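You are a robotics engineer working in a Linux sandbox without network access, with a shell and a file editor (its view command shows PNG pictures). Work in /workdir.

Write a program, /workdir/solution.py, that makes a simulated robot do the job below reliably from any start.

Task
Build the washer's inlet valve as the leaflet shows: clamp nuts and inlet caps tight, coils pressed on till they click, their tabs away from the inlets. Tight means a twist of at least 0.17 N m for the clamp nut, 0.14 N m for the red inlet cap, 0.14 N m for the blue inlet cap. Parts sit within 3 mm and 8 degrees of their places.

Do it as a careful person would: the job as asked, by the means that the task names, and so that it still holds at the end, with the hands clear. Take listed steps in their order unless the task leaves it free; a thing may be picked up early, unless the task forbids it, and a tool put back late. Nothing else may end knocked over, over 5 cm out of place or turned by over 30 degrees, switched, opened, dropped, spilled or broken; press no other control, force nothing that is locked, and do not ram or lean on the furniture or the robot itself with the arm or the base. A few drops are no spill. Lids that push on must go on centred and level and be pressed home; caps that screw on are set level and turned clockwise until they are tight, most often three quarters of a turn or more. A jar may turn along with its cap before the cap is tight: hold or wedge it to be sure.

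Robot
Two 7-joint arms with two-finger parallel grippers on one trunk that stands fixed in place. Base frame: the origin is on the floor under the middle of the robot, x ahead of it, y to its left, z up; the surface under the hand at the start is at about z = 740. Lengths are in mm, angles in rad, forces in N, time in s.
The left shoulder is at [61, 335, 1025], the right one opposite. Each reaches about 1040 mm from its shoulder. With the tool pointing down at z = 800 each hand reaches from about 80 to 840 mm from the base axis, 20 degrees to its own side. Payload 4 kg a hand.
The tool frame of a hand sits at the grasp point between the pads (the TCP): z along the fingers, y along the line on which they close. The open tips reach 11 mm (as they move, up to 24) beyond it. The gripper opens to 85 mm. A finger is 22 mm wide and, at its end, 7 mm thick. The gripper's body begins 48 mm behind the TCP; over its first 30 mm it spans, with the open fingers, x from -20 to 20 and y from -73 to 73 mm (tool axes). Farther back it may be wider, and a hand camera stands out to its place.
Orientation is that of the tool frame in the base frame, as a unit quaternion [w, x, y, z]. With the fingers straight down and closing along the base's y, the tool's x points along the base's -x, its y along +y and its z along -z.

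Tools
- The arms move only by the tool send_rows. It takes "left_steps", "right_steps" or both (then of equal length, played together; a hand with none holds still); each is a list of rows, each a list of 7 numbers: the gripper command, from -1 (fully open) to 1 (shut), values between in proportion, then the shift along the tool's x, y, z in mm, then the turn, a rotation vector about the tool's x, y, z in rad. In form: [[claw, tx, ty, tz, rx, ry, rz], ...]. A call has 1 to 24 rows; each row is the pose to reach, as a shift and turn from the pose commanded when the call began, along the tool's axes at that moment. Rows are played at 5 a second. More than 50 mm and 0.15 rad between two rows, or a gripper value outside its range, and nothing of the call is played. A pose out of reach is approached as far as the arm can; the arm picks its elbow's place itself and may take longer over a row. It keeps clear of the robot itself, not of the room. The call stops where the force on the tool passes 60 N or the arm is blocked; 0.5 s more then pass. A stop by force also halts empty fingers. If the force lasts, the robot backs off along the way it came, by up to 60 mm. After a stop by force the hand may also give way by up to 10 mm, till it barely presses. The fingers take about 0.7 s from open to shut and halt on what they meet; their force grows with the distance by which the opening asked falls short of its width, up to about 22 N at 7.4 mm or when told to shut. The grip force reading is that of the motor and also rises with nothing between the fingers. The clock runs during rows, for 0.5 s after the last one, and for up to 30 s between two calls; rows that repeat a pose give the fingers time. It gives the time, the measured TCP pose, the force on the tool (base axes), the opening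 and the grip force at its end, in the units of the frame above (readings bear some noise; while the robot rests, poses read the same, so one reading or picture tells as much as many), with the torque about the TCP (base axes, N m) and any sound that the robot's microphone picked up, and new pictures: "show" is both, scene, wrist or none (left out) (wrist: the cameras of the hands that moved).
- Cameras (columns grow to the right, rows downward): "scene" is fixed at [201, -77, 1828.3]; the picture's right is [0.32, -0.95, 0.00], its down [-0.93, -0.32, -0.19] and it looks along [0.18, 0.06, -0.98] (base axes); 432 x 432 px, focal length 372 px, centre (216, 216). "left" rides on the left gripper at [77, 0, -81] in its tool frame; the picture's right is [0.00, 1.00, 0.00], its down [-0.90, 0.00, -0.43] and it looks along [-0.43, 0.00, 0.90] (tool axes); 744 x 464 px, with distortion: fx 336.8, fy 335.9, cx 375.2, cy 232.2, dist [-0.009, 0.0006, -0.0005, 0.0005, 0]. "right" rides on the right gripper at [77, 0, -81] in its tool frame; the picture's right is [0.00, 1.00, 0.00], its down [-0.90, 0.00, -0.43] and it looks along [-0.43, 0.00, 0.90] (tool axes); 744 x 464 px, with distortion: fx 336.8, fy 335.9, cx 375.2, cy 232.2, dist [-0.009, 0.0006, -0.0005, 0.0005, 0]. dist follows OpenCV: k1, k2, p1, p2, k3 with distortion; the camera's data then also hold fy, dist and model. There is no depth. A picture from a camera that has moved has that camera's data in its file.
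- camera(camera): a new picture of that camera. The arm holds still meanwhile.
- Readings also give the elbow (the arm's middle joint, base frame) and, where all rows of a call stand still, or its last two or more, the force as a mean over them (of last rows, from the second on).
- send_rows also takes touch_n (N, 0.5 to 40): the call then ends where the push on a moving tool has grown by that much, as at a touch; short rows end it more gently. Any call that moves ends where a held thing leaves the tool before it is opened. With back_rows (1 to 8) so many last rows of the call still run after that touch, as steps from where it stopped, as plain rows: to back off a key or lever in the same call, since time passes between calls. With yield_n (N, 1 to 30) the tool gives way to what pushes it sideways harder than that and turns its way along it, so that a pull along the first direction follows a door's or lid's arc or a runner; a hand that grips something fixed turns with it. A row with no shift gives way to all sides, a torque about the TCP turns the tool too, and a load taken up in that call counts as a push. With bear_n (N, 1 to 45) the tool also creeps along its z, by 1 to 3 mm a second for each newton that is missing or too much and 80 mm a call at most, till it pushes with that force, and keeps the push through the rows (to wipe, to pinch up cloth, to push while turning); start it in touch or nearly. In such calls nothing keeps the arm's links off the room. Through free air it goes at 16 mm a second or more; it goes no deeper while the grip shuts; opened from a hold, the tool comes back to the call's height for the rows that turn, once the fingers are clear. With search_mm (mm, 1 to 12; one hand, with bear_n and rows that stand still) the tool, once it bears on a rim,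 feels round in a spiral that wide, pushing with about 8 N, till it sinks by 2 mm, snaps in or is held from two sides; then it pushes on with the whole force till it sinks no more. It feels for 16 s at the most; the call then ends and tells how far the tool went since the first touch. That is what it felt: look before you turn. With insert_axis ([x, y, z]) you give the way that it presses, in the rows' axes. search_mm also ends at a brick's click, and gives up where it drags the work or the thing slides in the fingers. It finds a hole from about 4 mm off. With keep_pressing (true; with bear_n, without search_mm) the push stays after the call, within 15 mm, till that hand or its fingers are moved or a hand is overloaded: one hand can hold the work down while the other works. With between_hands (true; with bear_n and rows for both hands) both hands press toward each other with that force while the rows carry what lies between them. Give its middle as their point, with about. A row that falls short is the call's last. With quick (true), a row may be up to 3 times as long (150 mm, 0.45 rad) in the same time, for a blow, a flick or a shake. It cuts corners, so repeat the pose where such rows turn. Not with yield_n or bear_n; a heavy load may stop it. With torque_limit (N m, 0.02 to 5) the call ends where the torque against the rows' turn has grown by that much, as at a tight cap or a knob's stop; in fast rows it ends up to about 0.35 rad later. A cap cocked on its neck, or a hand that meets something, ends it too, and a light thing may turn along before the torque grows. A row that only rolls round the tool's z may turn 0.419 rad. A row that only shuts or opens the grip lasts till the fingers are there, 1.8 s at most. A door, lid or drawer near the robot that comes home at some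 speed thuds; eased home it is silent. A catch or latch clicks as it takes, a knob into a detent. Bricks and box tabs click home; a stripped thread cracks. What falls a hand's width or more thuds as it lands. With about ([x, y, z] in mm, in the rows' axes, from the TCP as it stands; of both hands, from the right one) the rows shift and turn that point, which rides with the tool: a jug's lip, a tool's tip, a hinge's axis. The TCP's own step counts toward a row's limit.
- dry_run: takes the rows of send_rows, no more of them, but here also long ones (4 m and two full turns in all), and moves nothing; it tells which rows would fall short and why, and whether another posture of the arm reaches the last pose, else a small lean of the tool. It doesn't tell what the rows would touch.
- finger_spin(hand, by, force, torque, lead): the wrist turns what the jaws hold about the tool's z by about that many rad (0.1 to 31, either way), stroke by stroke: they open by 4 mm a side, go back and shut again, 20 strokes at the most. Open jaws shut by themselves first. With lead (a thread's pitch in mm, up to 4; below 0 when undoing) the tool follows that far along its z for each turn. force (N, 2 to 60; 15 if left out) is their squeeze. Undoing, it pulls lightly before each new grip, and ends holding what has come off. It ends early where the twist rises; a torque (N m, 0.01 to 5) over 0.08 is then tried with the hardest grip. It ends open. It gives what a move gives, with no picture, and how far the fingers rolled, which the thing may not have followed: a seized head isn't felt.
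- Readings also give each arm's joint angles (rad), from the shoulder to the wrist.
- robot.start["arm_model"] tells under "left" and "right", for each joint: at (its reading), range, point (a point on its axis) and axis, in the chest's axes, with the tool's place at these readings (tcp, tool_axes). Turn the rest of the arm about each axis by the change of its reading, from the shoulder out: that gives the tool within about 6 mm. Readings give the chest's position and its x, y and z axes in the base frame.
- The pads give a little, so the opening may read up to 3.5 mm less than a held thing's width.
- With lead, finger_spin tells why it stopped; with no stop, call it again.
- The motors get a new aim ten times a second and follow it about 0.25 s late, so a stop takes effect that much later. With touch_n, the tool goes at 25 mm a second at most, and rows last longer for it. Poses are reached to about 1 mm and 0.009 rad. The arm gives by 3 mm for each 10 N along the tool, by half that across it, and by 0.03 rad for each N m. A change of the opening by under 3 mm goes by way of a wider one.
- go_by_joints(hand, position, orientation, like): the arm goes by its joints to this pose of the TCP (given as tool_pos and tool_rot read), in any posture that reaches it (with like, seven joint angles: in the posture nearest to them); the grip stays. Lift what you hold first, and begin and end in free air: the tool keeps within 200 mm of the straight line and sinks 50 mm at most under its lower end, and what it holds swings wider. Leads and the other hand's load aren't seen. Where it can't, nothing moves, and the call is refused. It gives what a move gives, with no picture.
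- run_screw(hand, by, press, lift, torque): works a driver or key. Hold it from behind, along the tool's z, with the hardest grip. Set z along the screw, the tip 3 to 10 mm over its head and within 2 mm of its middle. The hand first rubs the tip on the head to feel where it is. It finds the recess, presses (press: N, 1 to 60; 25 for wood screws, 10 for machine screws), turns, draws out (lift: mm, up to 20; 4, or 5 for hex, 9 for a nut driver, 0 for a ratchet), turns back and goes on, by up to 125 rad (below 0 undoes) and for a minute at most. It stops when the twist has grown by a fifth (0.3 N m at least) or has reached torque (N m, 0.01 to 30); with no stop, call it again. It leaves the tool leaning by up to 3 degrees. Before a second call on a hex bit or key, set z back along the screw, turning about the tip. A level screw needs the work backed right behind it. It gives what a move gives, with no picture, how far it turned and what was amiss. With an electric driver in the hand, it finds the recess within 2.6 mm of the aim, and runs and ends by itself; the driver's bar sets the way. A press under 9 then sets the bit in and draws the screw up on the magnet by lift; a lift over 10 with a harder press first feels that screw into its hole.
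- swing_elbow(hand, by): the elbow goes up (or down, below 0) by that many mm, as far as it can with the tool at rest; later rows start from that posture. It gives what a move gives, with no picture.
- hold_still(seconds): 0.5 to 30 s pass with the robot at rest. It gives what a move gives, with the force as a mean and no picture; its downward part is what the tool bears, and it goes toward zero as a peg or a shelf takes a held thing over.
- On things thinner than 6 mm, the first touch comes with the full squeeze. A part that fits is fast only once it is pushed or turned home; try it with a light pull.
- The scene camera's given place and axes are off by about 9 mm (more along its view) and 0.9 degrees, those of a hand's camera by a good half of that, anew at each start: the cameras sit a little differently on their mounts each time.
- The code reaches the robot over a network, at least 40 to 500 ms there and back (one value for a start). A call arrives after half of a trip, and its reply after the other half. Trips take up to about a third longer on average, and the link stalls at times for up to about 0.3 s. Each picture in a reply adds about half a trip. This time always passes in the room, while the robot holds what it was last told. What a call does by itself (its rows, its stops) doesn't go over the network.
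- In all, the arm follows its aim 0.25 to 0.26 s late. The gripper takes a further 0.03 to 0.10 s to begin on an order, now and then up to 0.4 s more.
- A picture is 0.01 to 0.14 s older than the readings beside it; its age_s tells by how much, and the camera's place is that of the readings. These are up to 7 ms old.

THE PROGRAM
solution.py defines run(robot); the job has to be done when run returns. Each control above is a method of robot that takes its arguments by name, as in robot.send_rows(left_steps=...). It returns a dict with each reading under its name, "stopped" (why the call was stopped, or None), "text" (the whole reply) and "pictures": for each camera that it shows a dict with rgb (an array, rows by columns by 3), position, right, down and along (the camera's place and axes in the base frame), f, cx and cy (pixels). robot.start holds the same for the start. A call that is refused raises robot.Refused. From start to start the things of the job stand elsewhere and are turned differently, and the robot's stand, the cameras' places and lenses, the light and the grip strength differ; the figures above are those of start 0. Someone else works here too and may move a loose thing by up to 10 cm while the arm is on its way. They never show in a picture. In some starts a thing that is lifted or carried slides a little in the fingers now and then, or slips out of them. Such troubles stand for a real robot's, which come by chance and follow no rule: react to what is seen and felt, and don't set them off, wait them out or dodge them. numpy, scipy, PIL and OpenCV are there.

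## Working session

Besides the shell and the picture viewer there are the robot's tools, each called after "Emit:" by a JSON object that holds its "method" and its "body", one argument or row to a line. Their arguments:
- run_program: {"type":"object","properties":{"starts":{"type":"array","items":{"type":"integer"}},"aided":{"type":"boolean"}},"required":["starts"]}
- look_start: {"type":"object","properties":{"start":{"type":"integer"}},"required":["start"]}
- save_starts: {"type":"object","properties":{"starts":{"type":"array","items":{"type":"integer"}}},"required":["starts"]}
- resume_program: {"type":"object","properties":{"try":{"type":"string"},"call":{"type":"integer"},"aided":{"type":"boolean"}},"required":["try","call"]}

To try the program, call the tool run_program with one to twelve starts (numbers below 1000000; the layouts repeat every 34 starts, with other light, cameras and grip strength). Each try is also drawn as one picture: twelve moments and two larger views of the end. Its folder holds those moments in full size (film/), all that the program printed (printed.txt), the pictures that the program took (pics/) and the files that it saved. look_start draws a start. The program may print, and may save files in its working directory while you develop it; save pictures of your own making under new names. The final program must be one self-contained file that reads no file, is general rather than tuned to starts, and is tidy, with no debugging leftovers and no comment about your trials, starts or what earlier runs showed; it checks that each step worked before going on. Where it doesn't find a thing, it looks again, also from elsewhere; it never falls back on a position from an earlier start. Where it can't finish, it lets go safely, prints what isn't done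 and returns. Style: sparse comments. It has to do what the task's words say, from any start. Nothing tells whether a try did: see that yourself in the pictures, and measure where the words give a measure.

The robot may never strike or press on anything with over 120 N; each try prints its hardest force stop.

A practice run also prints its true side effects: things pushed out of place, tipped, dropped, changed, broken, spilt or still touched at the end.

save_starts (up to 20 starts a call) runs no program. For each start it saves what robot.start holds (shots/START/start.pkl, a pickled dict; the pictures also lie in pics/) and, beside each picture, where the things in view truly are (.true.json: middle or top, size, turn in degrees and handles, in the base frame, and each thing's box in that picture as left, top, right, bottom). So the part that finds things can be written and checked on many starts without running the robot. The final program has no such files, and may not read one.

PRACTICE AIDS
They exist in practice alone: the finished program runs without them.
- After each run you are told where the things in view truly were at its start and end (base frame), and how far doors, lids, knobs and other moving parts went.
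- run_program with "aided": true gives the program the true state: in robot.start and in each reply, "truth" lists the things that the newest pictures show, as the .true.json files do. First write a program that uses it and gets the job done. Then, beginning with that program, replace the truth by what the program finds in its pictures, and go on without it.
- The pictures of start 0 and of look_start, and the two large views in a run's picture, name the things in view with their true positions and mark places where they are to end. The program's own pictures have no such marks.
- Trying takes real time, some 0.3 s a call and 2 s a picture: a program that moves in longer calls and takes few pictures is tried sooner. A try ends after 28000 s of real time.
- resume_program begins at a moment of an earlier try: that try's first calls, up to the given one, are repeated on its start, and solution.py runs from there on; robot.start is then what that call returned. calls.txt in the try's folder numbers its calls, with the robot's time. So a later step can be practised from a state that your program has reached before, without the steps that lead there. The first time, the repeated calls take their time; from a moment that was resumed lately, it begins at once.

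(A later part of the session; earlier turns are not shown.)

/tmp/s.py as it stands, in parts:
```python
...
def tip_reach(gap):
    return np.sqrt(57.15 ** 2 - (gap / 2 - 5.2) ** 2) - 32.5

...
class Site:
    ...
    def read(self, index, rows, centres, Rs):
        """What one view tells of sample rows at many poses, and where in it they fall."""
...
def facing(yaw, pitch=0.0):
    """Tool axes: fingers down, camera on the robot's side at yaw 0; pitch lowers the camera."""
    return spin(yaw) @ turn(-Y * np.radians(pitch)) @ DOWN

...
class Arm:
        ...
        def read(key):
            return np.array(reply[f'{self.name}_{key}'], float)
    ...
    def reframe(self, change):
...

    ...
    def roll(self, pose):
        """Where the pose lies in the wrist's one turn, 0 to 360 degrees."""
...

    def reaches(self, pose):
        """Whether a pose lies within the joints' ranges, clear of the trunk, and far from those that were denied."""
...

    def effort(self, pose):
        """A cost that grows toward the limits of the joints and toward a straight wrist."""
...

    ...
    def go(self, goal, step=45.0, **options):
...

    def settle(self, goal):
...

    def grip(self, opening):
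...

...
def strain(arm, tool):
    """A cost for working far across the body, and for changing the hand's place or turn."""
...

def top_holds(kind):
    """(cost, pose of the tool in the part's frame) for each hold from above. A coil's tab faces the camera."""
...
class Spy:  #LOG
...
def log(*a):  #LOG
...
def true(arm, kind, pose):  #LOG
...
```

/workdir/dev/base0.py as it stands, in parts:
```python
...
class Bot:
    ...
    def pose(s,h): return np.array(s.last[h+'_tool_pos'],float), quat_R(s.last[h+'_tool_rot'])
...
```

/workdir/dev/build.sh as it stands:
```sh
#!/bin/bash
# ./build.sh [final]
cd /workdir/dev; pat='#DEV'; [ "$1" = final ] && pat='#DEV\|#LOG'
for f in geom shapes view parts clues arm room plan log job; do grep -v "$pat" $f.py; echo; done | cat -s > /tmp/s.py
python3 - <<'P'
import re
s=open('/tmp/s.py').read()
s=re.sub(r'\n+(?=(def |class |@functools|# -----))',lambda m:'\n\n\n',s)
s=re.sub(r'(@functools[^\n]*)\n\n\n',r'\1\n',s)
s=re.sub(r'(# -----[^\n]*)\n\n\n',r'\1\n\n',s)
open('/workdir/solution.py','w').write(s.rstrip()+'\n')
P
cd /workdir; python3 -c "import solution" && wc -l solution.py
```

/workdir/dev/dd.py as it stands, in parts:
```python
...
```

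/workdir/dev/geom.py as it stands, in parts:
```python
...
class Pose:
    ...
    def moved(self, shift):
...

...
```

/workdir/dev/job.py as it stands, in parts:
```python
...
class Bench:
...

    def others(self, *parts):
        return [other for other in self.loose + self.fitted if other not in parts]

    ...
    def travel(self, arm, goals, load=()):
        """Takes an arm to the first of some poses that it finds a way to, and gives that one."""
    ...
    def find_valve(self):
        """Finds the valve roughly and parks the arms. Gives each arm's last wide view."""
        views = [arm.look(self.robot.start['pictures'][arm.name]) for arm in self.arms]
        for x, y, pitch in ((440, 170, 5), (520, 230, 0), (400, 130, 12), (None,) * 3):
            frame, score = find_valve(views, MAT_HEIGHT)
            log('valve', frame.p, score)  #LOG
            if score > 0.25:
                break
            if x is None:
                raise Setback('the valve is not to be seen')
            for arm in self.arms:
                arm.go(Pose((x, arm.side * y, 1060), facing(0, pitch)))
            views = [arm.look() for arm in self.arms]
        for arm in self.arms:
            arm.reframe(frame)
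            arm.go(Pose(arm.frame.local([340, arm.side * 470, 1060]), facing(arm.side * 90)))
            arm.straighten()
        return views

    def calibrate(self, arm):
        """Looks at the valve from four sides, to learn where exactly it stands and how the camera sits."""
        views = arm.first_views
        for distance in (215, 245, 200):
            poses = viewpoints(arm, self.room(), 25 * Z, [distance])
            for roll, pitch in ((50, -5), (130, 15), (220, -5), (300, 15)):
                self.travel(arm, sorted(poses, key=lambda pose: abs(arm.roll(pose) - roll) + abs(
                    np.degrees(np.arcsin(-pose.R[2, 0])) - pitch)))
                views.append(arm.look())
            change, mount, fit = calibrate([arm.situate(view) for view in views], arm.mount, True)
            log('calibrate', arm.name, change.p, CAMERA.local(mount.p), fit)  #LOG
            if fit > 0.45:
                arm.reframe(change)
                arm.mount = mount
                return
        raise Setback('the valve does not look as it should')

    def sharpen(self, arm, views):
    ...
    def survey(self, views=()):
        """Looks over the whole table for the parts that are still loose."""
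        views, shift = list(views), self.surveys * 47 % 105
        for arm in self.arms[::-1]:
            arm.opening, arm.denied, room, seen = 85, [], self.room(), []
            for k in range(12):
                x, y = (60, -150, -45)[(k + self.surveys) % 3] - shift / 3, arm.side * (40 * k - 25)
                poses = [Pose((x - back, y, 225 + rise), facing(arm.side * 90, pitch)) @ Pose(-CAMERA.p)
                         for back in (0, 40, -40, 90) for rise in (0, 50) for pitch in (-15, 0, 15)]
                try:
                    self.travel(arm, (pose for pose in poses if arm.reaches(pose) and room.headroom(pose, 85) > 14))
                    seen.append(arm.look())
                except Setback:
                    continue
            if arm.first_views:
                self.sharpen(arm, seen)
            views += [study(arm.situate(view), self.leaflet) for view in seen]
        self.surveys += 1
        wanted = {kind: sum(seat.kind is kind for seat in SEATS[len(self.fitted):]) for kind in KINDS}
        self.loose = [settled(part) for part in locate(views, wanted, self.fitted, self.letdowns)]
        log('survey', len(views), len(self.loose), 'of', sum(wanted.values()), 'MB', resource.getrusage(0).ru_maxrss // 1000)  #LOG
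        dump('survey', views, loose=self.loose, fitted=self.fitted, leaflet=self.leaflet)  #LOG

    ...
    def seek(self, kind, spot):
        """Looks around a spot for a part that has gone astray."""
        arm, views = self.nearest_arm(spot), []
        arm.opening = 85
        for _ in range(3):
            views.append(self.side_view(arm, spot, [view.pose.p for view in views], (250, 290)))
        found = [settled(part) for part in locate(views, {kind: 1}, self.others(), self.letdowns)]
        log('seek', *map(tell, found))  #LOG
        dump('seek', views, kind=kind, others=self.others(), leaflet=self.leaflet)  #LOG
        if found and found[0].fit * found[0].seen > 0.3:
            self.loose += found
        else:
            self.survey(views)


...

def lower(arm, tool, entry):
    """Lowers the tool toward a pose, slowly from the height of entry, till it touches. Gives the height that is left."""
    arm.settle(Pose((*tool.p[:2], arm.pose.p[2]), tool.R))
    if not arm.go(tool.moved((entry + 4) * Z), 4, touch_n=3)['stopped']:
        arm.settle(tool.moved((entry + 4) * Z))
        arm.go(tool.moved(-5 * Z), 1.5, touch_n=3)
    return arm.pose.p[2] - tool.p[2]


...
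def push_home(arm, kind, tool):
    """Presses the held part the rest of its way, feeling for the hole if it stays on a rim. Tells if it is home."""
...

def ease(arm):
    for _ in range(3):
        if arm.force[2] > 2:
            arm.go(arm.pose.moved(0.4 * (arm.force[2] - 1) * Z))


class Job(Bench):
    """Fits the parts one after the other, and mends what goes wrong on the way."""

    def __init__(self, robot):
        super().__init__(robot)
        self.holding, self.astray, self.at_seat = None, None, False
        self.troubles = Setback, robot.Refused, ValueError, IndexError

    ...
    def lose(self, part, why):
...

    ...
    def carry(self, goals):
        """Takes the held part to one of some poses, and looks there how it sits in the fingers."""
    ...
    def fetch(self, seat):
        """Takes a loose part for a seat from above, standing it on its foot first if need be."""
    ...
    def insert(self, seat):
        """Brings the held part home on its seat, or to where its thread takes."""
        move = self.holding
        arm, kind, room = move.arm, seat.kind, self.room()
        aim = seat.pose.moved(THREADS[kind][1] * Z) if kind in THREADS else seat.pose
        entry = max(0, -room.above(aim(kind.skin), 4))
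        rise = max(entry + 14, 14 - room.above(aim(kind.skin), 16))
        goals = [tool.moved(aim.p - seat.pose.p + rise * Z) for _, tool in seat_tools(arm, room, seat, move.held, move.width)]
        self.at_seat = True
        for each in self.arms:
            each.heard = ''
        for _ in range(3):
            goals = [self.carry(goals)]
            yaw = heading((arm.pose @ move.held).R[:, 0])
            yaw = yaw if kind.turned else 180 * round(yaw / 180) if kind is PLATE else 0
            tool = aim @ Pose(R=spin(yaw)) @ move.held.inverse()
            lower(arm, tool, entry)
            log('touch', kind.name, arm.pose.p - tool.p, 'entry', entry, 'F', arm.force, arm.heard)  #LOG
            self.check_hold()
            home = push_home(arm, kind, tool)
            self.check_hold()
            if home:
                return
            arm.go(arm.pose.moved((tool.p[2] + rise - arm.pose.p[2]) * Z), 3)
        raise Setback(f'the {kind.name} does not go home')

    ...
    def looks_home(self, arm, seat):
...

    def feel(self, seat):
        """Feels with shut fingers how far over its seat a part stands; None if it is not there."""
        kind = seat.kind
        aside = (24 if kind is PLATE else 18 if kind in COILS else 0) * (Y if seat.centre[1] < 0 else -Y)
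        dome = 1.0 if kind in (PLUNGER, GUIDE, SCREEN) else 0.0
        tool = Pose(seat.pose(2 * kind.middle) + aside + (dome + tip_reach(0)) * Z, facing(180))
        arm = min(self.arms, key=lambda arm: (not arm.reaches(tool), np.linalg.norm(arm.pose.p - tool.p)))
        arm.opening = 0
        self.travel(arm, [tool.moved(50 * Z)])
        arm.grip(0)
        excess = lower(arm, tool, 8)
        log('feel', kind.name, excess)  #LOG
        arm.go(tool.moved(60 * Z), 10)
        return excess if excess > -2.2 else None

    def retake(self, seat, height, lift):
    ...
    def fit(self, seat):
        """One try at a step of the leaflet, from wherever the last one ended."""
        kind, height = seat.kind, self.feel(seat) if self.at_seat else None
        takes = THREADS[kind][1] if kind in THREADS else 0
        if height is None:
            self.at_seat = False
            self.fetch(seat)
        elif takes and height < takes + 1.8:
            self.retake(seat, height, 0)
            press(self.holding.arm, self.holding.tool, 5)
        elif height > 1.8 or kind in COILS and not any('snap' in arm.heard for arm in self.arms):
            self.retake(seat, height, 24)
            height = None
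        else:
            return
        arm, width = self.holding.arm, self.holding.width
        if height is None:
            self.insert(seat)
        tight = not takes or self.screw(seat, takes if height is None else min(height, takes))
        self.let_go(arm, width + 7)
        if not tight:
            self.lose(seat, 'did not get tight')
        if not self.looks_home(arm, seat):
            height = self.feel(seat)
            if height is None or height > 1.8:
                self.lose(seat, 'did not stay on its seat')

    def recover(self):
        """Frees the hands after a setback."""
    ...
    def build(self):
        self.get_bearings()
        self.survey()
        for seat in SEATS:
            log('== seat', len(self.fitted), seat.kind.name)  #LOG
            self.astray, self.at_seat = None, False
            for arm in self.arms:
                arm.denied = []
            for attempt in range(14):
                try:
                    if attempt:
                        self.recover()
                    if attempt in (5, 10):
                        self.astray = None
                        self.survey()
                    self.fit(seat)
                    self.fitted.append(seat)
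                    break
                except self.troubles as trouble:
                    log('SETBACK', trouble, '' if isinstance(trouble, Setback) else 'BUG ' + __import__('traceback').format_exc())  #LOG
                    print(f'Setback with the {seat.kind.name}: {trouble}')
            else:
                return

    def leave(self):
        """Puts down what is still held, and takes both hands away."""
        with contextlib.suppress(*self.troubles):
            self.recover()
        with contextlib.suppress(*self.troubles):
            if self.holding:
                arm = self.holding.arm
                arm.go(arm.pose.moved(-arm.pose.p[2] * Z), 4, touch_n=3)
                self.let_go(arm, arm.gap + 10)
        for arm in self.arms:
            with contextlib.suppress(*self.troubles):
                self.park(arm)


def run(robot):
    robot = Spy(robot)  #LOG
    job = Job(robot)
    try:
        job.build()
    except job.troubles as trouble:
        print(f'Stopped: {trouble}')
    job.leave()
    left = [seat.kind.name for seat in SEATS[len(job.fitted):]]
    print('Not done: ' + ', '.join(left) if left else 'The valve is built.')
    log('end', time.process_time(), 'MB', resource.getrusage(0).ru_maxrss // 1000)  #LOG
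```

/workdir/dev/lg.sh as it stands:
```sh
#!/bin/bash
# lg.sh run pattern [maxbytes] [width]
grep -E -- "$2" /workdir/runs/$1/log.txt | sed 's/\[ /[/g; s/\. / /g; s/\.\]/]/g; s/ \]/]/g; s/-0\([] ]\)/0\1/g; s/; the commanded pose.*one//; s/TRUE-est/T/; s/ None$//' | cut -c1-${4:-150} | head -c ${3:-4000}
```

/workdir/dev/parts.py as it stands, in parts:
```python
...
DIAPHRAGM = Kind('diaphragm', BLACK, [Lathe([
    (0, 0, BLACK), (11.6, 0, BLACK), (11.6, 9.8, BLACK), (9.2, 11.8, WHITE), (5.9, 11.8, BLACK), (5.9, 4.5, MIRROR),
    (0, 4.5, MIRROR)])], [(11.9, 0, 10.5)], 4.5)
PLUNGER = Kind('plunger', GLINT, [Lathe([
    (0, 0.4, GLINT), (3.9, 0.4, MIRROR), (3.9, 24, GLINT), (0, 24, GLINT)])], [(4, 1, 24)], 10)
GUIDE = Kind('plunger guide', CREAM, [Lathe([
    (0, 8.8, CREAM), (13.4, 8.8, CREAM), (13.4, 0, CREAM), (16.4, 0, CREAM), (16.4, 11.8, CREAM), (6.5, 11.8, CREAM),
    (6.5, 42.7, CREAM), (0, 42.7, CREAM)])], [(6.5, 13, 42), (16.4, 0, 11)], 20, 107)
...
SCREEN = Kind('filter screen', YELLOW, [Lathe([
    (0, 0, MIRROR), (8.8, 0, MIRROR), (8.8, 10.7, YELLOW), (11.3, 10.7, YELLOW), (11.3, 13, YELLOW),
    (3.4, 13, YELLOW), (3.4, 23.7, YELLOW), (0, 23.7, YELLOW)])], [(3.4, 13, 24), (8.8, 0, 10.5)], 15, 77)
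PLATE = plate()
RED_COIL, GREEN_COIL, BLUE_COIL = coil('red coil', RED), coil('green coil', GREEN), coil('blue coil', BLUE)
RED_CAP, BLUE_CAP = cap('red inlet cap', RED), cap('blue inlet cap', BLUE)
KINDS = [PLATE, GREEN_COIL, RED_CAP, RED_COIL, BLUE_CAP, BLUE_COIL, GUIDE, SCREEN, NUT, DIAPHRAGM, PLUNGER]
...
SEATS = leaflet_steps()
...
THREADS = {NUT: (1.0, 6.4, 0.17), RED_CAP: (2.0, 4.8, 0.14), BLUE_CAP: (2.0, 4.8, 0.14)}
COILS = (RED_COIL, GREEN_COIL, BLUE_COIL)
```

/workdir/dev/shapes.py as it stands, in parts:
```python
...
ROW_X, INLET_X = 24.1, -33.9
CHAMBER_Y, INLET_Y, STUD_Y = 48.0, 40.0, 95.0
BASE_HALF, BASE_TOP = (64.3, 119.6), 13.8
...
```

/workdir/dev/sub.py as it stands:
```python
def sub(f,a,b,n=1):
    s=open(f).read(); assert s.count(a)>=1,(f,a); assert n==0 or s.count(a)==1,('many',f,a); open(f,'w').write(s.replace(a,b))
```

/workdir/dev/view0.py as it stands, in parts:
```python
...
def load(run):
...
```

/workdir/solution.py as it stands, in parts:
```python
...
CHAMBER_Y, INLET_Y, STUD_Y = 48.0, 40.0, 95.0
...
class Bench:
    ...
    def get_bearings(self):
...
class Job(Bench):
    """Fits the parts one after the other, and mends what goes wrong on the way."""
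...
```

```bash
cd /workdir/dev; head -20 geom.py; cat > /tmp/e.py <<'E'
from sub import sub
sub('job.py','''    def others(self, *parts):''','''    def todo(self):
        return [seat for seat in SEATS if seat not in self.fitted]

    def others(self, *parts):''')
sub('job.py','for seat in SEATS[len(self.fitted):]) for kind in KINDS}','for seat in self.todo()) for kind in KINDS}')
sub('job.py','for seat in SEATS[len(job.fitted):]]','for seat in job.todo()]')
sub('job.py','''def ease(arm):
    for _ in range(3):
        if arm.force[2] > 2:
            arm.go(arm.pose.moved(0.4 * (arm.force[2] - 1) * Z))
''','''def ease(arm):
    """Gives way till the tool barely presses, down or sideways."""
    for _ in range(4):
        x, y, z = arm.force @ arm.frame.R
        if z > 2 or np.hypot(x, y) > 2.2:
            arm.go(arm.pose.moved(np.clip([0.2 * x, 0.2 * y, 0.4 * (z - 1)], (-2, -2, 0), (2, 2, 8))))
            log('ease', x, y, z, '->', arm.force @ arm.frame.R)  #LOG
''')
sub('job.py','''        self.holding, self.astray, self.at_seat = None, None, False
        self.troubles''','''        self.holding, self.astray, self.at_seat, self.doubted = None, None, False, []
        self.troubles''')
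sub('job.py','''        for _ in range(3):
            goals = [self.carry(goals)]''','''        for _ in range(1 if kind is GUIDE else 3):
            goals = [self.carry(goals)]''')
sub('job.py','''            lower(arm, tool, entry)
            log('touch',''','''            left = lower(arm, tool, entry)
            log('touch',''')
sub('job.py','''            home = push_home(arm, kind, tool)
''','''            # A guide that touches so early stands on a leaning plunger, which a push would knock out.
            home = not (kind is GUIDE and left > 12) and push_home(arm, kind, tool)
''')
sub('job.py','''    def feel(self, seat):
        """Feels with shut fingers how far over its seat a part stands; None if it is not there."""
''','''    def touch(self, arms, spot):
        """Feels with shut fingers how far over a spot something stands."""
        tools = [(arm, Pose(spot + tip_reach(0) * Z, facing(yaw))) for yaw in (180, 150, 210, 120, 240) for arm in arms]
        arm, tool = next((option for option in tools if option[0].reaches(option[1])), tools[0])
        arm.opening = 0
        self.travel(arm, [tool.moved(50 * Z)])
        arm.grip(0)
        excess = lower(arm, tool, 8)
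        arm.go(tool.moved(60 * Z), 10)
        return excess

    def gauge(self, arm):
        """Corrects an arm's heights, which pictures tell least well, by touching the top of a stud."""
        excess = self.touch([arm], np.array([ROW_X, arm.side * STUD_Y, STUD_TOP]))
        log('gauge', arm.name, excess, [t for t in Spy.truth if 'valve' in t['name']][:1], arm.frame.p.round(2).tolist())  #LOG
        if abs(excess) < 3.5:
            arm.reframe(Pose(excess * Z))
            arm.mount = arm.mount.moved(-excess * Z)

    def feel(self, seat):
        """How far over its seat a part stands; None if it is not there."""
''')
sub('job.py','''        tool = Pose(seat.pose(2 * kind.middle) + aside + (dome + tip_reach(0)) * Z, facing(180))
        arm = min(self.arms, key=lambda arm: (not arm.reaches(tool), np.linalg.norm(arm.pose.p - tool.p)))
        arm.opening = 0
        self.travel(arm, [tool.moved(50 * Z)])
        arm.grip(0)
        excess = lower(arm, tool, 8)
        log('feel', kind.name, excess)  #LOG
        arm.go(tool.moved(60 * Z), 10)
        return excess if excess > -2.2 else None
''','''        spot = seat.pose(2 * kind.middle) + aside + dome * Z
        excess = self.touch(sorted(self.arms, key=lambda arm: np.linalg.norm(arm.pose.p - spot)), spot)
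        log('feel', kind.name, excess)  #LOG
        return excess if excess > (-2.2 if kind is PLATE else -2.8) else None

    def steady(self, seat):
        """Pinches a plunger from two sides, which stands it upright if it leans in its recess."""
        holds = [seat.pose @ hold.moved(2 * Z) for cost, hold in top_holds(PLUNGER) if not cost]
        pairs = [(arm, a, b) for arm in self.arms for a, b in zip(holds, holds[6:] + holds[:6])
                 if arm.reaches(a) and arm.reaches(b) and abs(arm.roll(a) - arm.roll(b)) < 180]
        arm, *tools = min(pairs, key=lambda pair: strain(*pair[:2]) + pair[0].effort(pair[1]) + pair[0].effort(pair[2]))
        arm.opening = 32
        self.travel(arm, [tools[0].moved(50 * Z)])
        for tool in tools:
            arm.go(tool, 4, touch_n=3)
            arm.settle(tool)
            arm.grip(0)
            log('steady', arm.gap, arm.pose.p - tool.p, arm.force)  #LOG
            ease(arm)
            arm.grip(32)
        arm.go(arm.pose.moved(60 * Z), 6)
        self.looks_home(arm, seat)  #LOG

    def confirm(self, seat):
        """Makes sure by touch that a part is home."""
        height = self.feel(seat)
        if height is None or height > 1.8:
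            self.lose(seat, 'did not stay on its seat')
        if seat.kind is PLUNGER:
            self.steady(seat)

    def confirm_beneath(self, seat):
        """After a mishap, feels for the parts that this step would hide. One that is amiss is to do again."""
        for part in [part for part in self.doubted if part.kind is HIDES.get(seat.kind)
                     and (seat.kind is PLATE or part.pose.p[1] == seat.pose.p[1])]:
            self.doubted.remove(part)
            self.fitted.remove(part)
            self.at_seat = True
            self.confirm(part)
            self.fitted.append(part)
''')
sub('job.py','''        if height is None:
            self.at_seat = False
            self.fetch(seat)''','''        if height is None:
            self.confirm_beneath(seat)
            self.at_seat = False
            self.fetch(seat)''')
sub('job.py','''            height = None
        else:
            return
''','''            height = None
        else:
            return self.steady(seat) if kind is PLUNGER else None
''')
sub('job.py','''            height = self.feel(seat)
            if height is None or height > 1.8:
                self.lose(seat, 'did not stay on its seat')

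    def recover''','''            self.confirm(seat)

    def recover''')
s=open('job.py').read()
a=s.index('        for seat in SEATS:\n            log(\'== seat\''); b=s.index('    def leave(self)')
s=s[:a]+'''        for arm in self.arms:
            with contextlib.suppress(*self.troubles):
                self.gauge(arm)
        setbacks, upset = dict.fromkeys(SEATS, 0), False
        while self.todo() and max(setbacks.values()) < 14:
            seat = self.todo()[0]
            log('== seat', SEATS.index(seat), seat.kind.name)  #LOG
            try:
                if upset:
                    self.recover()
                if upset and setbacks[seat] in (5, 10):
                    self.astray = None
                    self.survey()
                self.fit(seat)
            except self.troubles as trouble:
                log('SETBACK', trouble, '' if isinstance(trouble, Setback) else 'BUG ' + __import__('traceback').format_exc())  #LOG
                print(f'Setback with the {seat.kind.name}: {trouble}')
                setbacks[seat] += 1
                self.doubted, upset = list(self.fitted), True
                continue
            self.fitted.append(seat)
            self.astray, self.at_seat, upset = None, False, False
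            for arm in self.arms:
                arm.denied = []

'''+s[b:]
open('job.py','w').write(s)
sub('parts.py','COILS = (RED_COIL, GREEN_COIL, BLUE_COIL)','COILS = (RED_COIL, GREEN_COIL, BLUE_COIL)\nHIDES = {PLUNGER: DIAPHRAGM, GUIDE: PLUNGER, PLATE: GUIDE, RED_CAP: SCREEN, BLUE_CAP: SCREEN}')
sub('shapes.py','CHAMBER_Y, INLET_Y, STUD_Y = 48.0, 40.0, 95.0','CHAMBER_Y, INLET_Y, STUD_Y, STUD_TOP = 48.0, 40.0, 95.0, 70.0')
E
python3 /tmp/e.py && ./build.sh; grep -n "class Pose" -A40 geom.py | head -60; python3 - <<'E'
import json
print([t for t in json.load(open('/workdir/shots/10/pics/000_scene.true.json')) if 'valve' in str(t) or 'mat' in str(t)] if 0 else open(__import__('glob').glob('/workdir/shots/10/**/*scene*.true.json',recursive=True)[0]).read()[:600])
E
```

```text
"""Builds the washer's inlet valve with two arms, guided by the hand cameras and by touch."""
import contextlib
import copy
import functools
import itertools
import re

import cv2
import numpy as np
from scipy.spatial import ConvexHull
from scipy.spatial.transform import Rotation

cv2.setNumThreads(1)
X, Y, Z = np.eye(3)
DOWN = np.diag([-1.0, 1.0, -1.0])


class Setback(Exception):
    """A step went wrong in a way that another try may mend."""

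54:class Pose:
55-    def __init__(self, p=(0, 0, 0), R=np.eye(3)):
56-        self.p, self.R = np.array(p, float), np.array(R, float)
57-
58-    def __call__(self, points):
59-        return np.asarray(points, float) @ self.R.T + self.p
60-
61-    def __matmul__(self, other):
62-        return Pose(self(other.p), self.R @ other.R)
63-
64-    def local(self, points):
65-        return (np.asarray(points, float) - self.p) @ self.R
66-
67-    def inverse(self):
68-        return Pose(-self.p @ self.R, self.R.T)
69-
70-    def moved(self, shift):
71-        return Pose(self.p + shift, self.R)
72-
73-    def nudged(self, x):
74-        """Shifted (mm) and turned (degrees) along and about its own axes."""
75-        return self @ Pose(x[:3], turn(np.radians(x[3:6])))
76-
77-    @property
78-    def axis(self):
79-        return self.R[:, 2]
80-
81-
82-def lattice(*axes):
83-    return np.stack(np.meshgrid(*axes, indexing='ij'), -1).reshape(-1, len(axes)).astype(float)
84-
85-
86-def climb(score, x, spread, rounds=6, count=96):
87-    """Cross-entropy search for the best score near x."""
88-    random = np.random.default_rng(0)
89-    x, spread = np.array(x, float), np.array(spread, float)
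90-    for _ in range(rounds):
91-        tries = x + random.standard_normal((count, len(x))) * spread
92-        tries[0] = x
93-        best = tries[np.argsort(-score(tries))[:count // 8]]
94-        x, spread = best.mean(0), 0.7 * best.std(0) + 0.3 * spread
{"time_s": 0.0, "things": [{"name": "rubber diaphragm", "centre": [469.0, 243.0, 758.0], "size": [24.0, 24.0, 12.0], "yaw": 69.0, "tilt": 0, "foot_top_z": [752.0, 764.0], "box": [183, 294, 197, 308]}, {"name": "steel plunger", "centre": [579.0, 306.0, 764.0], "size": [8.0, 8.0, 25.0], "yaw": 21.0, "tilt": 0, "foot_top_z": [752.0, 777.0], "box": [116, 305, 122, 317]}, {"name": "plunger guide", "centre": [710.0, 150.0, 767.0], "size": [33.0, 33.0, 44.0], "yaw": -45.0, "tilt": 26, "foot_top_z": [737.0, 797.0], "box": [87, 234, 108, 257]}, {"name": "rubber diaphragm", "centre": [512.0, 403.0, 746.Traceback (most recent call last):
  File "/tmp/e.py", line 1, in <module>
    from sub import sub
ModuleNotFoundError: No module named 'sub'
```

```bash
cd /workdir/dev; PYTHONPATH=. python3 /tmp/e.py && ./build.sh && cat >> /workdir/solution.py <<'E'

def run(robot):
    robot = Spy(robot); job = Job(robot)
    job.get_bearings(); job.survey()
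    for arm in job.arms: job.gauge(arm)
    for arm in job.arms:
        for name, spot in (('stud', (ROW_X, arm.side * STUD_Y, 70)), ('rim', (ROW_X + 13, arm.side * CHAMBER_Y, 43.3))):
            log('again', arm.name, name, job.touch([arm], np.array(spot)), arm.frame.p.round(2).tolist())
    job.leave()
E
```

```text
2140 solution.py
```

Emit:
{"method": "run_program", "body": {
  "starts": [10,17,28,33,22,8],
  "aided": true
}}

```text
start 10: the program ran to its end; ended at 268 s after 186 calls; force stops 0; side effects: none; picture: runs/028_start10/film.png
truly, at the start (base frame, mm): rubber diaphragm middle [469.0, 243.0, 758.0], turned 69.0 degrees; steel plunger middle [579.0, 306.0, 764.0], turned 21.0 degrees; plunger guide middle [710.0, 150.0, 767.0], turned -45.0 degrees; rubber diaphragm middle [512.0, 403.0, 746.0], turned 7.0 degrees; steel plunger middle [685.0, 253.0, 764.0], turned -68.0 degrees; plunger guide middle [649.0, 380.0, 767.0], turned -18.0 degrees; rubber diaphragm middle [599.0, 248.0, 758.0], turned 67.0 degrees; steel plunger middle [373.0, -90.0, 752.0], turned -167.0 degrees; plunger guide middle [413.0, 269.0, 774.0], turned 12.0 degrees; retainer plate middle [440.0, 10.0, 758.0], turned -90.0 degrees; filter screen middle [391.0, -229.0, 764.0], turned 36.0 degrees; filter screen middle [376.0, -152.0, 752.0], turned -136.0 degrees; red solenoid coil middle [378.0, -280.0, 761.0], turned -90.0 degrees; green solenoid coil middle [451.0, -373.0, 753.0], turned -167.0 degrees; blue solenoid coil middle [678.0, -362.0, 753.0], turned 62.0 degrees; clamp nut middle [595.0, -326.0, 762.0], turned -106.0 degrees
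truly, at the end (base frame, mm): rubber diaphragm middle [469.0, 243.0, 758.0], turned 69.0 degrees; steel plunger middle [579.0, 306.0, 764.0], turned 20.0 degrees; plunger guide middle [710.0, 150.0, 767.0], turned -45.0 degrees; rubber diaphragm middle [512.0, 403.0, 746.0], turned 7.0 degrees; steel plunger middle [685.0, 253.0, 764.0], turned -68.0 degrees; plunger guide middle [649.0, 380.0, 767.0], turned -18.0 degrees; rubber diaphragm middle [599.0, 248.0, 758.0], turned 67.0 degrees; steel plunger middle [373.0, -90.0, 752.0], turned -167.0 degrees; plunger guide middle [413.0, 269.0, 774.0], turned 12.0 degrees; retainer plate middle [440.0, 10.0, 758.0], turned -90.0 degrees; filter screen middle [391.0, -229.0, 764.0], turned 36.0 degrees; filter screen middle [376.0, -152.0, 752.0], turned -136.0 degrees; red solenoid coil middle [378.0, -280.0, 761.0], turned -90.0 degrees; green solenoid coil middle [451.0, -373.0, 753.0], turned -167.0 degrees; blue solenoid coil middle [678.0, -362.0, 753.0], turned 62.0 degrees; clamp nut middle [595.0, -326.0, 762.0], turned -106.0 degrees

start 17: the program ran to its end; ended at 374 s after 204 calls; force stops 0; side effects: none; picture: runs/028_start17/film.png
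truly, at the start (base frame, mm): rubber diaphragm middle [508.0, 271.0, 758.0], turned -78.0 degrees; steel plunger middle [565.0, 443.0, 752.0], turned 18.0 degrees; plunger guide middle [629.0, 430.0, 762.0], turned 95.0 degrees; rubber diaphragm middle [371.0, 262.0, 746.0], turned -172.0 degrees; steel plunger middle [507.0, 461.0, 752.0], turned 150.0 degrees; plunger guide middle [649.0, 210.0, 774.0], turned -178.0 degrees; rubber diaphragm middle [422.0, 420.0, 752.0], turned -8.0 degrees; steel plunger middle [702.0, 283.0, 752.0], turned 32.0 degrees; plunger guide middle [409.0, 369.0, 774.0], turned 84.0 degrees; retainer plate middle [447.0, 66.0, 758.0], turned -73.0 degrees; filter screen middle [647.0, -346.0, 752.0], turned 80.0 degrees; filter screen middle [709.0, -57.0, 752.0], turned 36.0 degrees; red solenoid coil middle [366.0, -194.0, 756.0], turned 71.0 degrees; green solenoid coil middle [394.0, -305.0, 759.0], turned -92.0 degrees; blue solenoid coil middle [675.0, -135.0, 765.0], turned -10.0 degrees; clamp nut middle [505.0, -205.0, 762.0], turned -163.0 degrees
truly, at the end (base frame, mm): rubber diaphragm middle [508.0, 271.0, 758.0], turned -78.0 degrees; steel plunger middle [565.0, 443.0, 752.0], turned 18.0 degrees; plunger guide middle [629.0, 430.0, 762.0], turned 95.0 degrees; rubber diaphragm middle [371.0, 262.0, 746.0], turned -172.0 degrees; steel plunger middle [507.0, 461.0, 752.0], turned 150.0 degrees; plunger guide middle [649.0, 210.0, 774.0], turned -178.0 degrees; rubber diaphragm middle [422.0, 420.0, 751.0], turned -8.0 degrees; steel plunger middle [702.0, 283.0, 752.0], turned 32.0 degrees; plunger guide middle [409.0, 369.0, 774.0], turned 84.0 degrees; retainer plate middle [447.0, 66.0, 758.0], turned -73.0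 degrees; filter screen middle [647.0, -346.0, 752.0], turned 80.0 degrees; filter screen middle [709.0, -57.0, 752.0], turned 36.0 degrees; red solenoid coil middle [366.0, -194.0, 756.0], turned 71.0 degrees; green solenoid coil middle [395.0, -305.0, 759.0], turned -94.0 degrees; blue solenoid coil middle [675.0, -135.0, 765.0], turned -10.0 degrees; clamp nut middle [505.0, -205.0, 762.0], turned -163.0 degrees

start 28: the program ran to its end; ended at 305 s after 187 calls; force stops 0; side effects: none; picture: runs/028_start28/film.png
truly, at the start (base frame, mm): rubber diaphragm middle [458.0, 275.0, 758.0], turned -78.0 degrees; steel plunger middle [736.0, 215.0, 752.0], turned 12.0 degrees; plunger guide middle [570.0, 244.0, 774.0], turned 108.0 degrees; rubber diaphragm middle [457.0, 391.0, 746.0], turned -174.0 degrees; steel plunger middle [621.0, 379.0, 752.0], turned 121.0 degrees; plunger guide middle [746.0, 157.0, 752.0], turned -96.0 degrees; rubber diaphragm middle [417.0, 232.0, 758.0], turned -6.0 degrees; steel plunger middle [677.0, 309.0, 764.0], turned -41.0 degrees; plunger guide middle [371.0, 147.0, 767.0], turned -161.0 degrees; retainer plate middle [461.0, 41.0, 758.0], turned 92.0 degrees; filter screen middle [600.0, -373.0, 752.0], turned -77.0 degrees; filter screen middle [496.0, -270.0, 764.0], turned 57.0 degrees; red solenoid coil middle [426.0, -188.0, 765.0], turned -23.0 degrees; green solenoid coil middle [435.0, -110.0, 765.0], turned -129.0 degrees; blue solenoid coil middle [713.0, -198.0, 753.0], turned 159.0 degrees; clamp nut middle [372.0, -353.0, 750.0], turned -165.0 degrees
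truly, at the end (base frame, mm): rubber diaphragm middle [458.0, 275.0, 758.0], turned -78.0 degrees; steel plunger middle [736.0, 215.0, 752.0], turned 12.0 degrees; plunger guide middle [570.0, 244.0, 774.0], turned 109.0 degrees; rubber diaphragm middle [457.0, 391.0, 746.0], turned -174.0 degrees; steel plunger middle [621.0, 379.0, 752.0], turned 121.0 degrees; plunger guide middle [746.0, 157.0, 752.0], turned -96.0 degrees; rubber diaphragm middle [417.0, 232.0, 758.0], turned -6.0 degrees; steel plunger middle [677.0, 309.0, 764.0], turned -41.0 degrees; plunger guide middle [371.0, 147.0, 767.0], turned -161.0 degrees; retainer plate middle [461.0, 41.0, 758.0], turned 92.0 degrees; filter screen middle [600.0, -373.0, 752.0], turned -77.0 degrees; filter screen middle [496.0, -270.0, 764.0], turned 57.0 degrees; red solenoid coil middle [426.0, -188.0, 765.0], turned -23.0 degrees; green solenoid coil middle [435.0, -110.0, 765.0], turned -129.0 degrees; blue solenoid coil middle [713.0, -198.0, 753.0], turned 159.0 degrees; clamp nut middle [372.0, -353.0, 750.0], turned -165.0 degrees

start 33: the program ran to its end; ended at 325 s after 185 calls; force stops 0; side effects: none; picture: runs/028_start33/film.png
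truly, at the start (base frame, mm): rubber diaphragm middle [364.0, 221.0, 746.0], turned 88.0 degrees; steel plunger middle [518.0, 305.0, 764.0], turned 161.0 degrees; plunger guide middle [382.0, 489.0, 762.0], turned 32.0 degrees; rubber diaphragm middle [579.0, 381.0, 758.0], turned -135.0 degrees; steel plunger middle [671.0, 177.0, 764.0], turned 88.0 degrees; plunger guide middle [370.0, 294.0, 762.0], turned -27.0 degrees; rubber diaphragm middle [375.0, 113.0, 746.0], turned 120.0 degrees; steel plunger middle [497.0, 154.0, 764.0], turned 112.0 degrees; plunger guide middle [551.0, 482.0, 762.0], turned 66.0 degrees; retainer plate middle [440.0, 110.0, 758.0], turned -90.0 degrees; filter screen middle [380.0, 65.0, 752.0], turned 124.0 degrees; filter screen middle [718.0, 83.0, 752.0], turned 101.0 degrees; red solenoid coil middle [412.0, -207.0, 765.0], turned 34.0 degrees; green solenoid coil middle [720.0, -83.0, 753.0], turned -92.0 degrees; blue solenoid coil middle [559.0, -262.0, 753.0], turned -22.0 degrees; clamp nut middle [397.0, -285.0, 750.0], turned -107.0 degrees
truly, at the end (base frame, mm): plunger guide middle [382.0, 489.0, 762.0], turned 32.0 degrees; rubber diaphragm middle [579.0, 381.0, 758.0], turned -135.0 degrees; plunger guide middle [370.0, 294.0, 762.0], turned -27.0 degrees; steel plunger middle [497.0, 154.0, 764.0], turned 112.0 degrees; plunger guide middle [551.0, 482.0, 762.0], turned 66.0 degrees; retainer plate middle [440.0, 110.0, 758.0], turned -90.0 degrees; filter screen middle [718.0, 83.0, 752.0], turned 101.0 degrees; green solenoid coil middle [720.0, -83.0, 753.0], turned -92.0 degrees; blue solenoid coil middle [559.0, -262.0, 753.0], turned -22.0 degrees; red inlet cap middle [645.0, -121.0, 768.0],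 turned 94.0 degrees; clamp nut middle [681.0, -211.0, 762.0], turned 140.0 degrees; blue inlet cap middle [678.0, -267.0, 756.0], turned 149.0 degrees

start 22: the program ran to its end; ended at 244 s after 185 calls; force stops 0; side effects: none; picture: runs/028_start22/film.png
truly, at the start (base frame, mm): rubber diaphragm middle [406.0, 302.0, 746.0], turned 11.0 degrees; steel plunger middle [346.0, 158.0, 764.0], turned 20.0 degrees; plunger guide middle [480.0, 226.0, 774.0], turned 123.0 degrees; rubber diaphragm middle [620.0, 307.0, 746.0], turned 62.0 degrees; steel plunger middle [394.0, 207.0, 764.0], turned 147.0 degrees; plunger guide middle [543.0, 216.0, 774.0], turned 139.0 degrees; rubber diaphragm middle [603.0, -24.0, 752.0], turned -89.0 degrees; steel plunger middle [343.0, 206.0, 764.0], turned -171.0 degrees; plunger guide middle [316.0, 291.0, 762.0], turned -55.0 degrees; retainer plate middle [337.0, -71.0, 758.0], turned 81.0 degrees; filter screen middle [621.0, -254.0, 751.0], turned 89.0 degrees; filter screen middle [607.0, -201.0, 752.0], turned -117.0 degrees; red solenoid coil middle [267.0, -346.0, 753.0], turned -10.0 degrees; green solenoid coil middle [356.0, -411.0, 765.0], turned -7.0 degrees; blue solenoid coil middle [512.0, -325.0, 765.0], turned -180.0 degrees; clamp nut middle [304.0, -257.0, 762.0], turned 110.0 degrees
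truly, at the end (base frame, mm): rubber diaphragm middle [406.0, 302.0, 746.0], turned 11.0 degrees; plunger guide middle [480.0, 226.0, 774.0], turned 123.0 degrees; rubber diaphragm middle [620.0, 307.0, 746.0], turned 62.0 degrees; plunger guide middle [543.0, 216.0, 774.0], turned 139.0 degrees; rubber diaphragm middle [603.0, -24.0, 752.0], turned -89.0 degrees; plunger guide middle [316.0, 291.0, 762.0], turned -55.0 degrees; retainer plate middle [337.0, -71.0, 758.0], turned 81.0 degrees; filter screen middle [621.0, -254.0, 751.0], turned 89.0 degrees; filter screen middle [607.0, -201.0, 752.0], turned -117.0 degrees; red solenoid coil middle [267.0, -346.0, 753.0], turned -10.0 degrees; green solenoid coil middle [356.0, -411.0, 765.0], turned -7.0 degrees; blue solenoid coil middle [512.0, -325.0, 765.0], turned -180.0 degrees; clamp nut middle [304.0, -257.0, 762.0], turned 110.0 degrees; red inlet cap middle [447.0, -439.0, 768.0], turned -102.0 degrees; clamp nut middle [451.0, -497.0, 750.0], turned -144.0 degrees; blue inlet cap middle [564.0, -473.0, 756.0], turned -115.0 degrees

start 8: the program ran to its end; ended at 282 s after 185 calls; force stops 0; side effects: none; picture: runs/028_start8/film.png
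truly, at the start (base frame, mm): rubber diaphragm middle [337.0, 365.0, 746.0], turned -9.0 degrees; steel plunger middle [528.0, 128.0, 764.0], turned -163.0 degrees; plunger guide middle [448.0, 133.0, 774.0], turned -24.0 degrees; rubber diaphragm middle [454.0, 227.0, 758.0], turned 70.0 degrees; steel plunger middle [559.0, 277.0, 764.0], turned 75.0 degrees; plunger guide middle [660.0, 256.0, 762.0], turned 40.0 degrees; rubber diaphragm middle [646.0, 340.0, 746.0], turned -102.0 degrees; steel plunger middle [351.0, 318.0, 752.0], turned -68.0 degrees; plunger guide middle [433.0, 331.0, 767.0], turned -170.0 degrees; retainer plate middle [390.0, -40.0, 758.0], turned -90.0 degrees; filter screen middle [367.0, -323.0, 764.0], turned -80.0 degrees; filter screen middle [631.0, -155.0, 764.0], turned 44.0 degrees; red solenoid coil middle [324.0, -267.0, 753.0], turned -14.0 degrees; green solenoid coil middle [403.0, -234.0, 765.0], turned 174.0 degrees; blue solenoid coil middle [553.0, -296.0, 765.0], turned -54.0 degrees; clamp nut middle [327.0, -84.0, 750.0], turned -163.0 degrees
truly, at the end (base frame, mm): rubber diaphragm middle [337.0, 365.0, 746.0], turned -9.0 degrees; steel plunger middle [528.0, 128.0, 764.0], turned -163.0 degrees; plunger guide middle [448.0, 133.0, 774.0], turned -24.0 degrees; rubber diaphragm middle [454.0, 227.0, 758.0], turned 70.0 degrees; steel plunger middle [559.0, 277.0, 764.0], turned 75.0 degrees; plunger guide middle [660.0, 256.0, 762.0], turned 40.0 degrees; rubber diaphragm middle [646.0, 340.0, 746.0], turned -102.0 degrees; steel plunger middle [351.0, 318.0, 752.0], turned -68.0 degrees; plunger guide middle [432.0, 331.0, 767.0], turned -170.0 degrees; retainer plate middle [390.0, -40.0, 758.0],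 turned -90.0 degrees; filter screen middle [367.0, -323.0, 764.0], turned -80.0 degrees; red solenoid coil middle [324.0, -267.0, 753.0], turned -14.0 degrees; green solenoid coil middle [403.0, -234.0, 765.0], turned 174.0 degrees; blue solenoid coil middle [553.0, -296.0, 765.0], turned -54.0 degrees; clamp nut middle [327.0, -84.0, 750.0], turned -163.0 degrees; red inlet cap middle [451.0, -414.0, 756.0], turned 45.0 degrees
```

```bash
cd /workdir/dev; for s in 10 17 28 33 22 8; do echo $s; ./lg.sh 028_start$s 'gauge|again|calibrate|sharpen' 1500 130; done
```

```text
10
14 24 calibrate left [2.5 -1.6 0.9] [7.1 2.9 -4.2] 0.67
29 47 calibrate right [2.5 -1.4 1.6] [1 -1 2.8] 0.76
66 82 sharpen right [0 -0.1 -0.8] 0.30 [-0.3 -0.9 0.7] 0.73
105 121 sharpen left [-0.1 0 -0.4] 0.52 [-1.2 0.1 0.2] 0.62
117 169 gauge left -0.68 [] [585.97, 10.27, 752.47]
131 192 gauge right -1.06 [] [586.14, 10.38, 752.75]
145 214 again left stud 0.10 [585.97, 10.27, 751.79]
157 228 again left rim 0.40 [585.97, 10.27, 751.79]
171 248 again right stud 0.20 [586.14, 10.38, 751.69]
183 263 again right rim 0.60 [586.14, 10.38, 751.69]
17
15 34 calibrate left [1.7 -0.3 -0.4] [5.6 -1.5 -2.3] 0.75
34 75 calibrate right [1.6 -0.1 0.8] [-2.2 -0.2 -13.4] 0.74
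83 153 sharpen right [0.2 -0.1 -0.6] -0.16 [0.4 -0.5 0.5] 0.73
121 199 sharpen left [0.1 0.1 -0.3] 0.51 [-0.9 0.1 0.2] 0.72
133 251 gauge left 0.46 [] [586.2, 60.24, 751.33]
148 278 gauge right -0.22 [] [586.24, 60.19, 752.21]
162 304 again left stud -0.00 [586.2, 60.24, 751.79]
174 322 again left rim 0.50 [586.2, 60.24, 751.79]
189 350 again right stud -0.00 [586.24, 60.19, 751.99]
201 368 again right rim 0.30 [586.24, 60.19, 751.99]
28
15 29 calibrate left [-4.6 -5.5 0.5] [-5.3 -3.7 4.6] 0.78
30 56 calibrate right [-4.7 -5.8 -0.2] [-7.8 -6.4 -4.7] 0.74
67 98 sharpen right [0 0 0.2] 0.05 [-0.1 0.2 -0.4] 0.73
106 143 sharpen left [0.1 0 0] 0.03 [0 0 -0.1] 0.74
118 193 gauge left -0.61 [] [586.11, 10.03, 752.49]
132 217 gauge right -0.15 [] [585.97, 9.79, 752.03]
146 240 again left stud 0.20 [586.11, 10.03, 751.89]
158 257 again left rim 0.30 [586.11, 10.03, 751.89]
172 281 again right stud -0.00 [585.97, 9.79, 751.89]
184 299 again right rim 0.30 [585.97, 9.79, 751.89]
33
14 30 calibrate left [-6.4 -3.7 0.4] [-0.2 -1.5 -6.7] 0.77
29 58 calibrate right [-6.6 -3.5 -0.4] [-1.6 -3 -0.8] 0.77
66 103 sharpen right [0.2 -0.1 -0.1] 0.44 [-0.7 -0.3 0.2] 0.71
104 150 sharpen left [0.1 0.1 -0.7] -0.01 [-0.1 -0.2 0.5] 0.75
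116 203 gauge left 0.30 [] [586.03, 110.06, 751.69]
130 228 gauge right 0.36 [] [585.99, 110.11, 751.53]
144 255 again left stud -0.10 [586.03, 110.06, 751.99]
156 274 again left rim 0.10 [586.03, 110.06, 751.99]
170 300 again right stud 0.20 [585.99, 110.11, 751.89]
182 318 again right rim 0.50 [585.99, 110.11, 751.89]
22
14 24 calibrate left [1.7 -8.5 0.7] [-3.3 0.3 -5] 0.75
29 45 calibrate right [1.7 -8.5 0.5] [-9.7 3.8 3.4] 0.77
66 75 sharpen right [0.1 0 0.1] 0.00 [0.2 0.3 -0.3] 0.75
105 109 sharpen left [0 0 -0.4] 0.26 [-0.6 0.1 0] 0.74
117 155 gauge left -0.29 [] [486.01, -89.89, 752.27]
131 175 gauge right -0.59 [] [486.01, -89.95, 752.58]
145 195 again left stud -0.20 [486.01, -89.89, 751.99]
156 207 again left rim 0.20 [486.01, -89.89, 751.99]
170 227 again right stud -0.30 [486.01, -89.95, 751.99]
182 240 again right rim 0.20 [486.01, -89.95, 751.99]
8
15 30 calibrate left [2 -4.6 1] [1.4 1.3 -11.8] 0.74
30 56 calibrate right [2.2 -4.5 0.1] [-2 2.5 3.6] 0.73
67 91 sharpen right [0 0 -0.1] 0.47 [-0.7 -0.1 -0.1] 0.72
106 130 sharpen left [0.2 0.1 -0.6] 0.29 [-0.1 0.4 0.1] 0.71
118 179 gauge left -0.74 [] [535.96, -39.85, 752.43]
132 201 gauge right -0.38 [] [535.95, -39.81, 752.06]
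146 224 again left stud 0.20 [535.96, -39.85, 751.69]
158 240 again left rim 0.50 [535.96, -39.85, 751.69]
170 262 again right stud 0.20 [535.95, -39.81, 751.69]
182 277 again right rim 0.50 [535.95, -39.81, 751.69]
```

```bash
cd /workdir/dev; sed -i 's/48.0, 40.0, 95.0, 70.0/48.0, 40.0, 95.0, 69.7/' shapes.py; ./build.sh; python3 mkresume.py 027_start22 284 'job.confirm(seat); job.fitted.append(seat); job.doubted = list(job.fitted); job.fit(SEATS[6]); job.fit(SEATS[4])'
```

```text
2140 solution.py
```

Emit:
{"method": "resume_program", "body": {
  "try": "runs/027_start22",
  "call": 284,
  "aided": true
}}

```text
start 22: the program ran to its end; ended at 595 s after 137 calls; force stops 0; side effects: none; picture: runs/029_start22/film.png
truly, at the start (base frame, mm): rubber diaphragm middle [406.0, 302.0, 746.0], turned 11.0 degrees; steel plunger middle [346.0, 158.0, 764.0], turned 20.0 degrees; plunger guide middle [480.0, 226.0, 774.0], turned 123.0 degrees; rubber diaphragm middle [620.0, 307.0, 746.0], turned 62.0 degrees; steel plunger middle [394.0, 207.0, 764.0], turned 147.0 degrees; plunger guide middle [543.0, 216.0, 774.0], turned 139.0 degrees; rubber diaphragm middle [603.0, -24.0, 752.0], turned -89.0 degrees; steel plunger middle [343.0, 206.0, 764.0], turned -171.0 degrees; plunger guide middle [316.0, 291.0, 762.0], turned -55.0 degrees; retainer plate middle [337.0, -71.0, 758.0], turned 81.0 degrees; filter screen middle [621.0, -254.0, 751.0], turned 89.0 degrees; filter screen middle [607.0, -201.0, 752.0], turned -117.0 degrees; red solenoid coil middle [267.0, -346.0, 753.0], turned -10.0 degrees; green solenoid coil middle [356.0, -411.0, 765.0], turned -7.0 degrees; blue solenoid coil middle [512.0, -325.0, 765.0],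 turned -180.0 degrees; clamp nut middle [304.0, -257.0, 762.0], turned 110.0 degrees
truly, at the end (base frame, mm): rubber diaphragm middle [510.0, -90.0, 798.0], turned 9.0 degrees; plunger guide middle [480.0, 226.0, 774.0], turned 123.0 degrees; rubber diaphragm middle [510.0, -138.0, 798.0], turned 61.0 degrees; steel plunger middle [511.0, -90.0, 810.0], turned 102.0 degrees; plunger guide middle [509.0, -42.0, 818.0], turned 4.0 degrees; plunger guide middle [316.0, 291.0, 762.0], turned -55.0 degrees; retainer plate middle [337.0, -71.0, 758.0], turned 81.0 degrees; filter screen middle [621.0, -254.0, 751.0], turned 89.0 degrees; filter screen middle [607.0, -201.0, 752.0], turned -117.0 degrees; red solenoid coil middle [267.0, -346.0, 753.0], turned -10.0 degrees; green solenoid coil middle [356.0, -411.0, 765.0], turned -7.0 degrees; blue solenoid coil middle [512.0, -325.0, 765.0], turned -180.0 degrees; clamp nut middle [304.0, -257.0, 762.0], turned 110.0 degrees; red inlet cap middle [447.0, -439.0, 768.0], turned -102.0 degrees; clamp nut middle [451.0, -497.0, 750.0], turned -144.0 degrees; blue inlet cap middle [564.0, -473.0, 756.0], turned -115.0 degrees
```

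```bash
cd /workdir/dev; ./build.sh; ./lg.sh 029_start22 '.' 4000 150
```

```text
2140 solution.py
12 429 feel plunger -0.43
19 437 steady 8.10 [1 0.7 0.1] [-0.4 -0.7 -0.3]
25 444 steady 7.70 [-0.4 0.1 -0.5] [-0.3 0.6 0.1]
28 448 verify plunger share 0.84 [-0.3 0.9 0] T [-0.1 1 -0.1] tilt 0
40 464 feel plunger -0.63
47 473 steady 8.00 [-0.2 -0.1 0.3] [0.1 -0.6 -0.2]
53 480 steady 7.90 [0.7 0.2 -1.1] [0.1 0.2 0]
56 484 verify plunger share 0.86 [0.9 0.1 0] T [0.9 0 -0.1] tilt 0
66 500 measure plunger guide [57 306 20.7] tilt 0 sc 1245 fit 0.74 seen 1.00 lead 1212 last 0.73 shift [0 -0.1 -0.7] T [0.1 0 0.8] tilt 0
70 508 grasp left gap 12.80 of 13.00 err [-0.6 -0.5 0.2] lean 0 F [0.3 -0.1 -0.1] rest
74 514 held plunger guide share 0.77 shift [-0.5 0 0] [0 0 0] gap 12.80 T [-0.6 -0.1 0.2] tilt 1
82 524 touch plunger guide [-0.1 -0.1 0.2] entry 14.30 F [-0.6 -0.2 0.2]
83 526 press 5 {} [0.1 0 0.1] F [0.6 0.1 4.7]
84 527 ease 0.60 0.10 4.70 -> [1.2 -0.7 1.4]
87 530 verify plunger guide share 0.88 [-0.8 0.4 0] T [-1.1 0 0.6] tilt 0
99 545 feel plunger -5.33
109 557 feel diaphragm -1.13
115 565 measure plunger [-91.8 297.1 10.1] tilt 2 sc 196 fit 0.50 seen 1.00 lead 0 last 0.46 shift [0.2 -0.1 -1.5] T [-0.2 -0.1 1.3] tilt 0
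119 572 grasp left gap 8.10 of 8 err [-0.1 1.4 0.9] lean 0 F [1.1 0.4 -0.5] rest
123 577 held plunger share 0.76 shift [0 0 0] [0 0 0] gap 8.10 T [0 -0.2 0.5] tilt 0
131 586 touch plunger [1.1 -0.5 3.1] entry 5.90 F [-0.4 0.1 0.5]
132 587 press 5 {} [1 -0.8 -0.3] F [-0.1 0.1 2]
135 591 verify plunger share 0.85 [0.6 -0.5 0] T [0.9 0 -0.1] tilt 0
```

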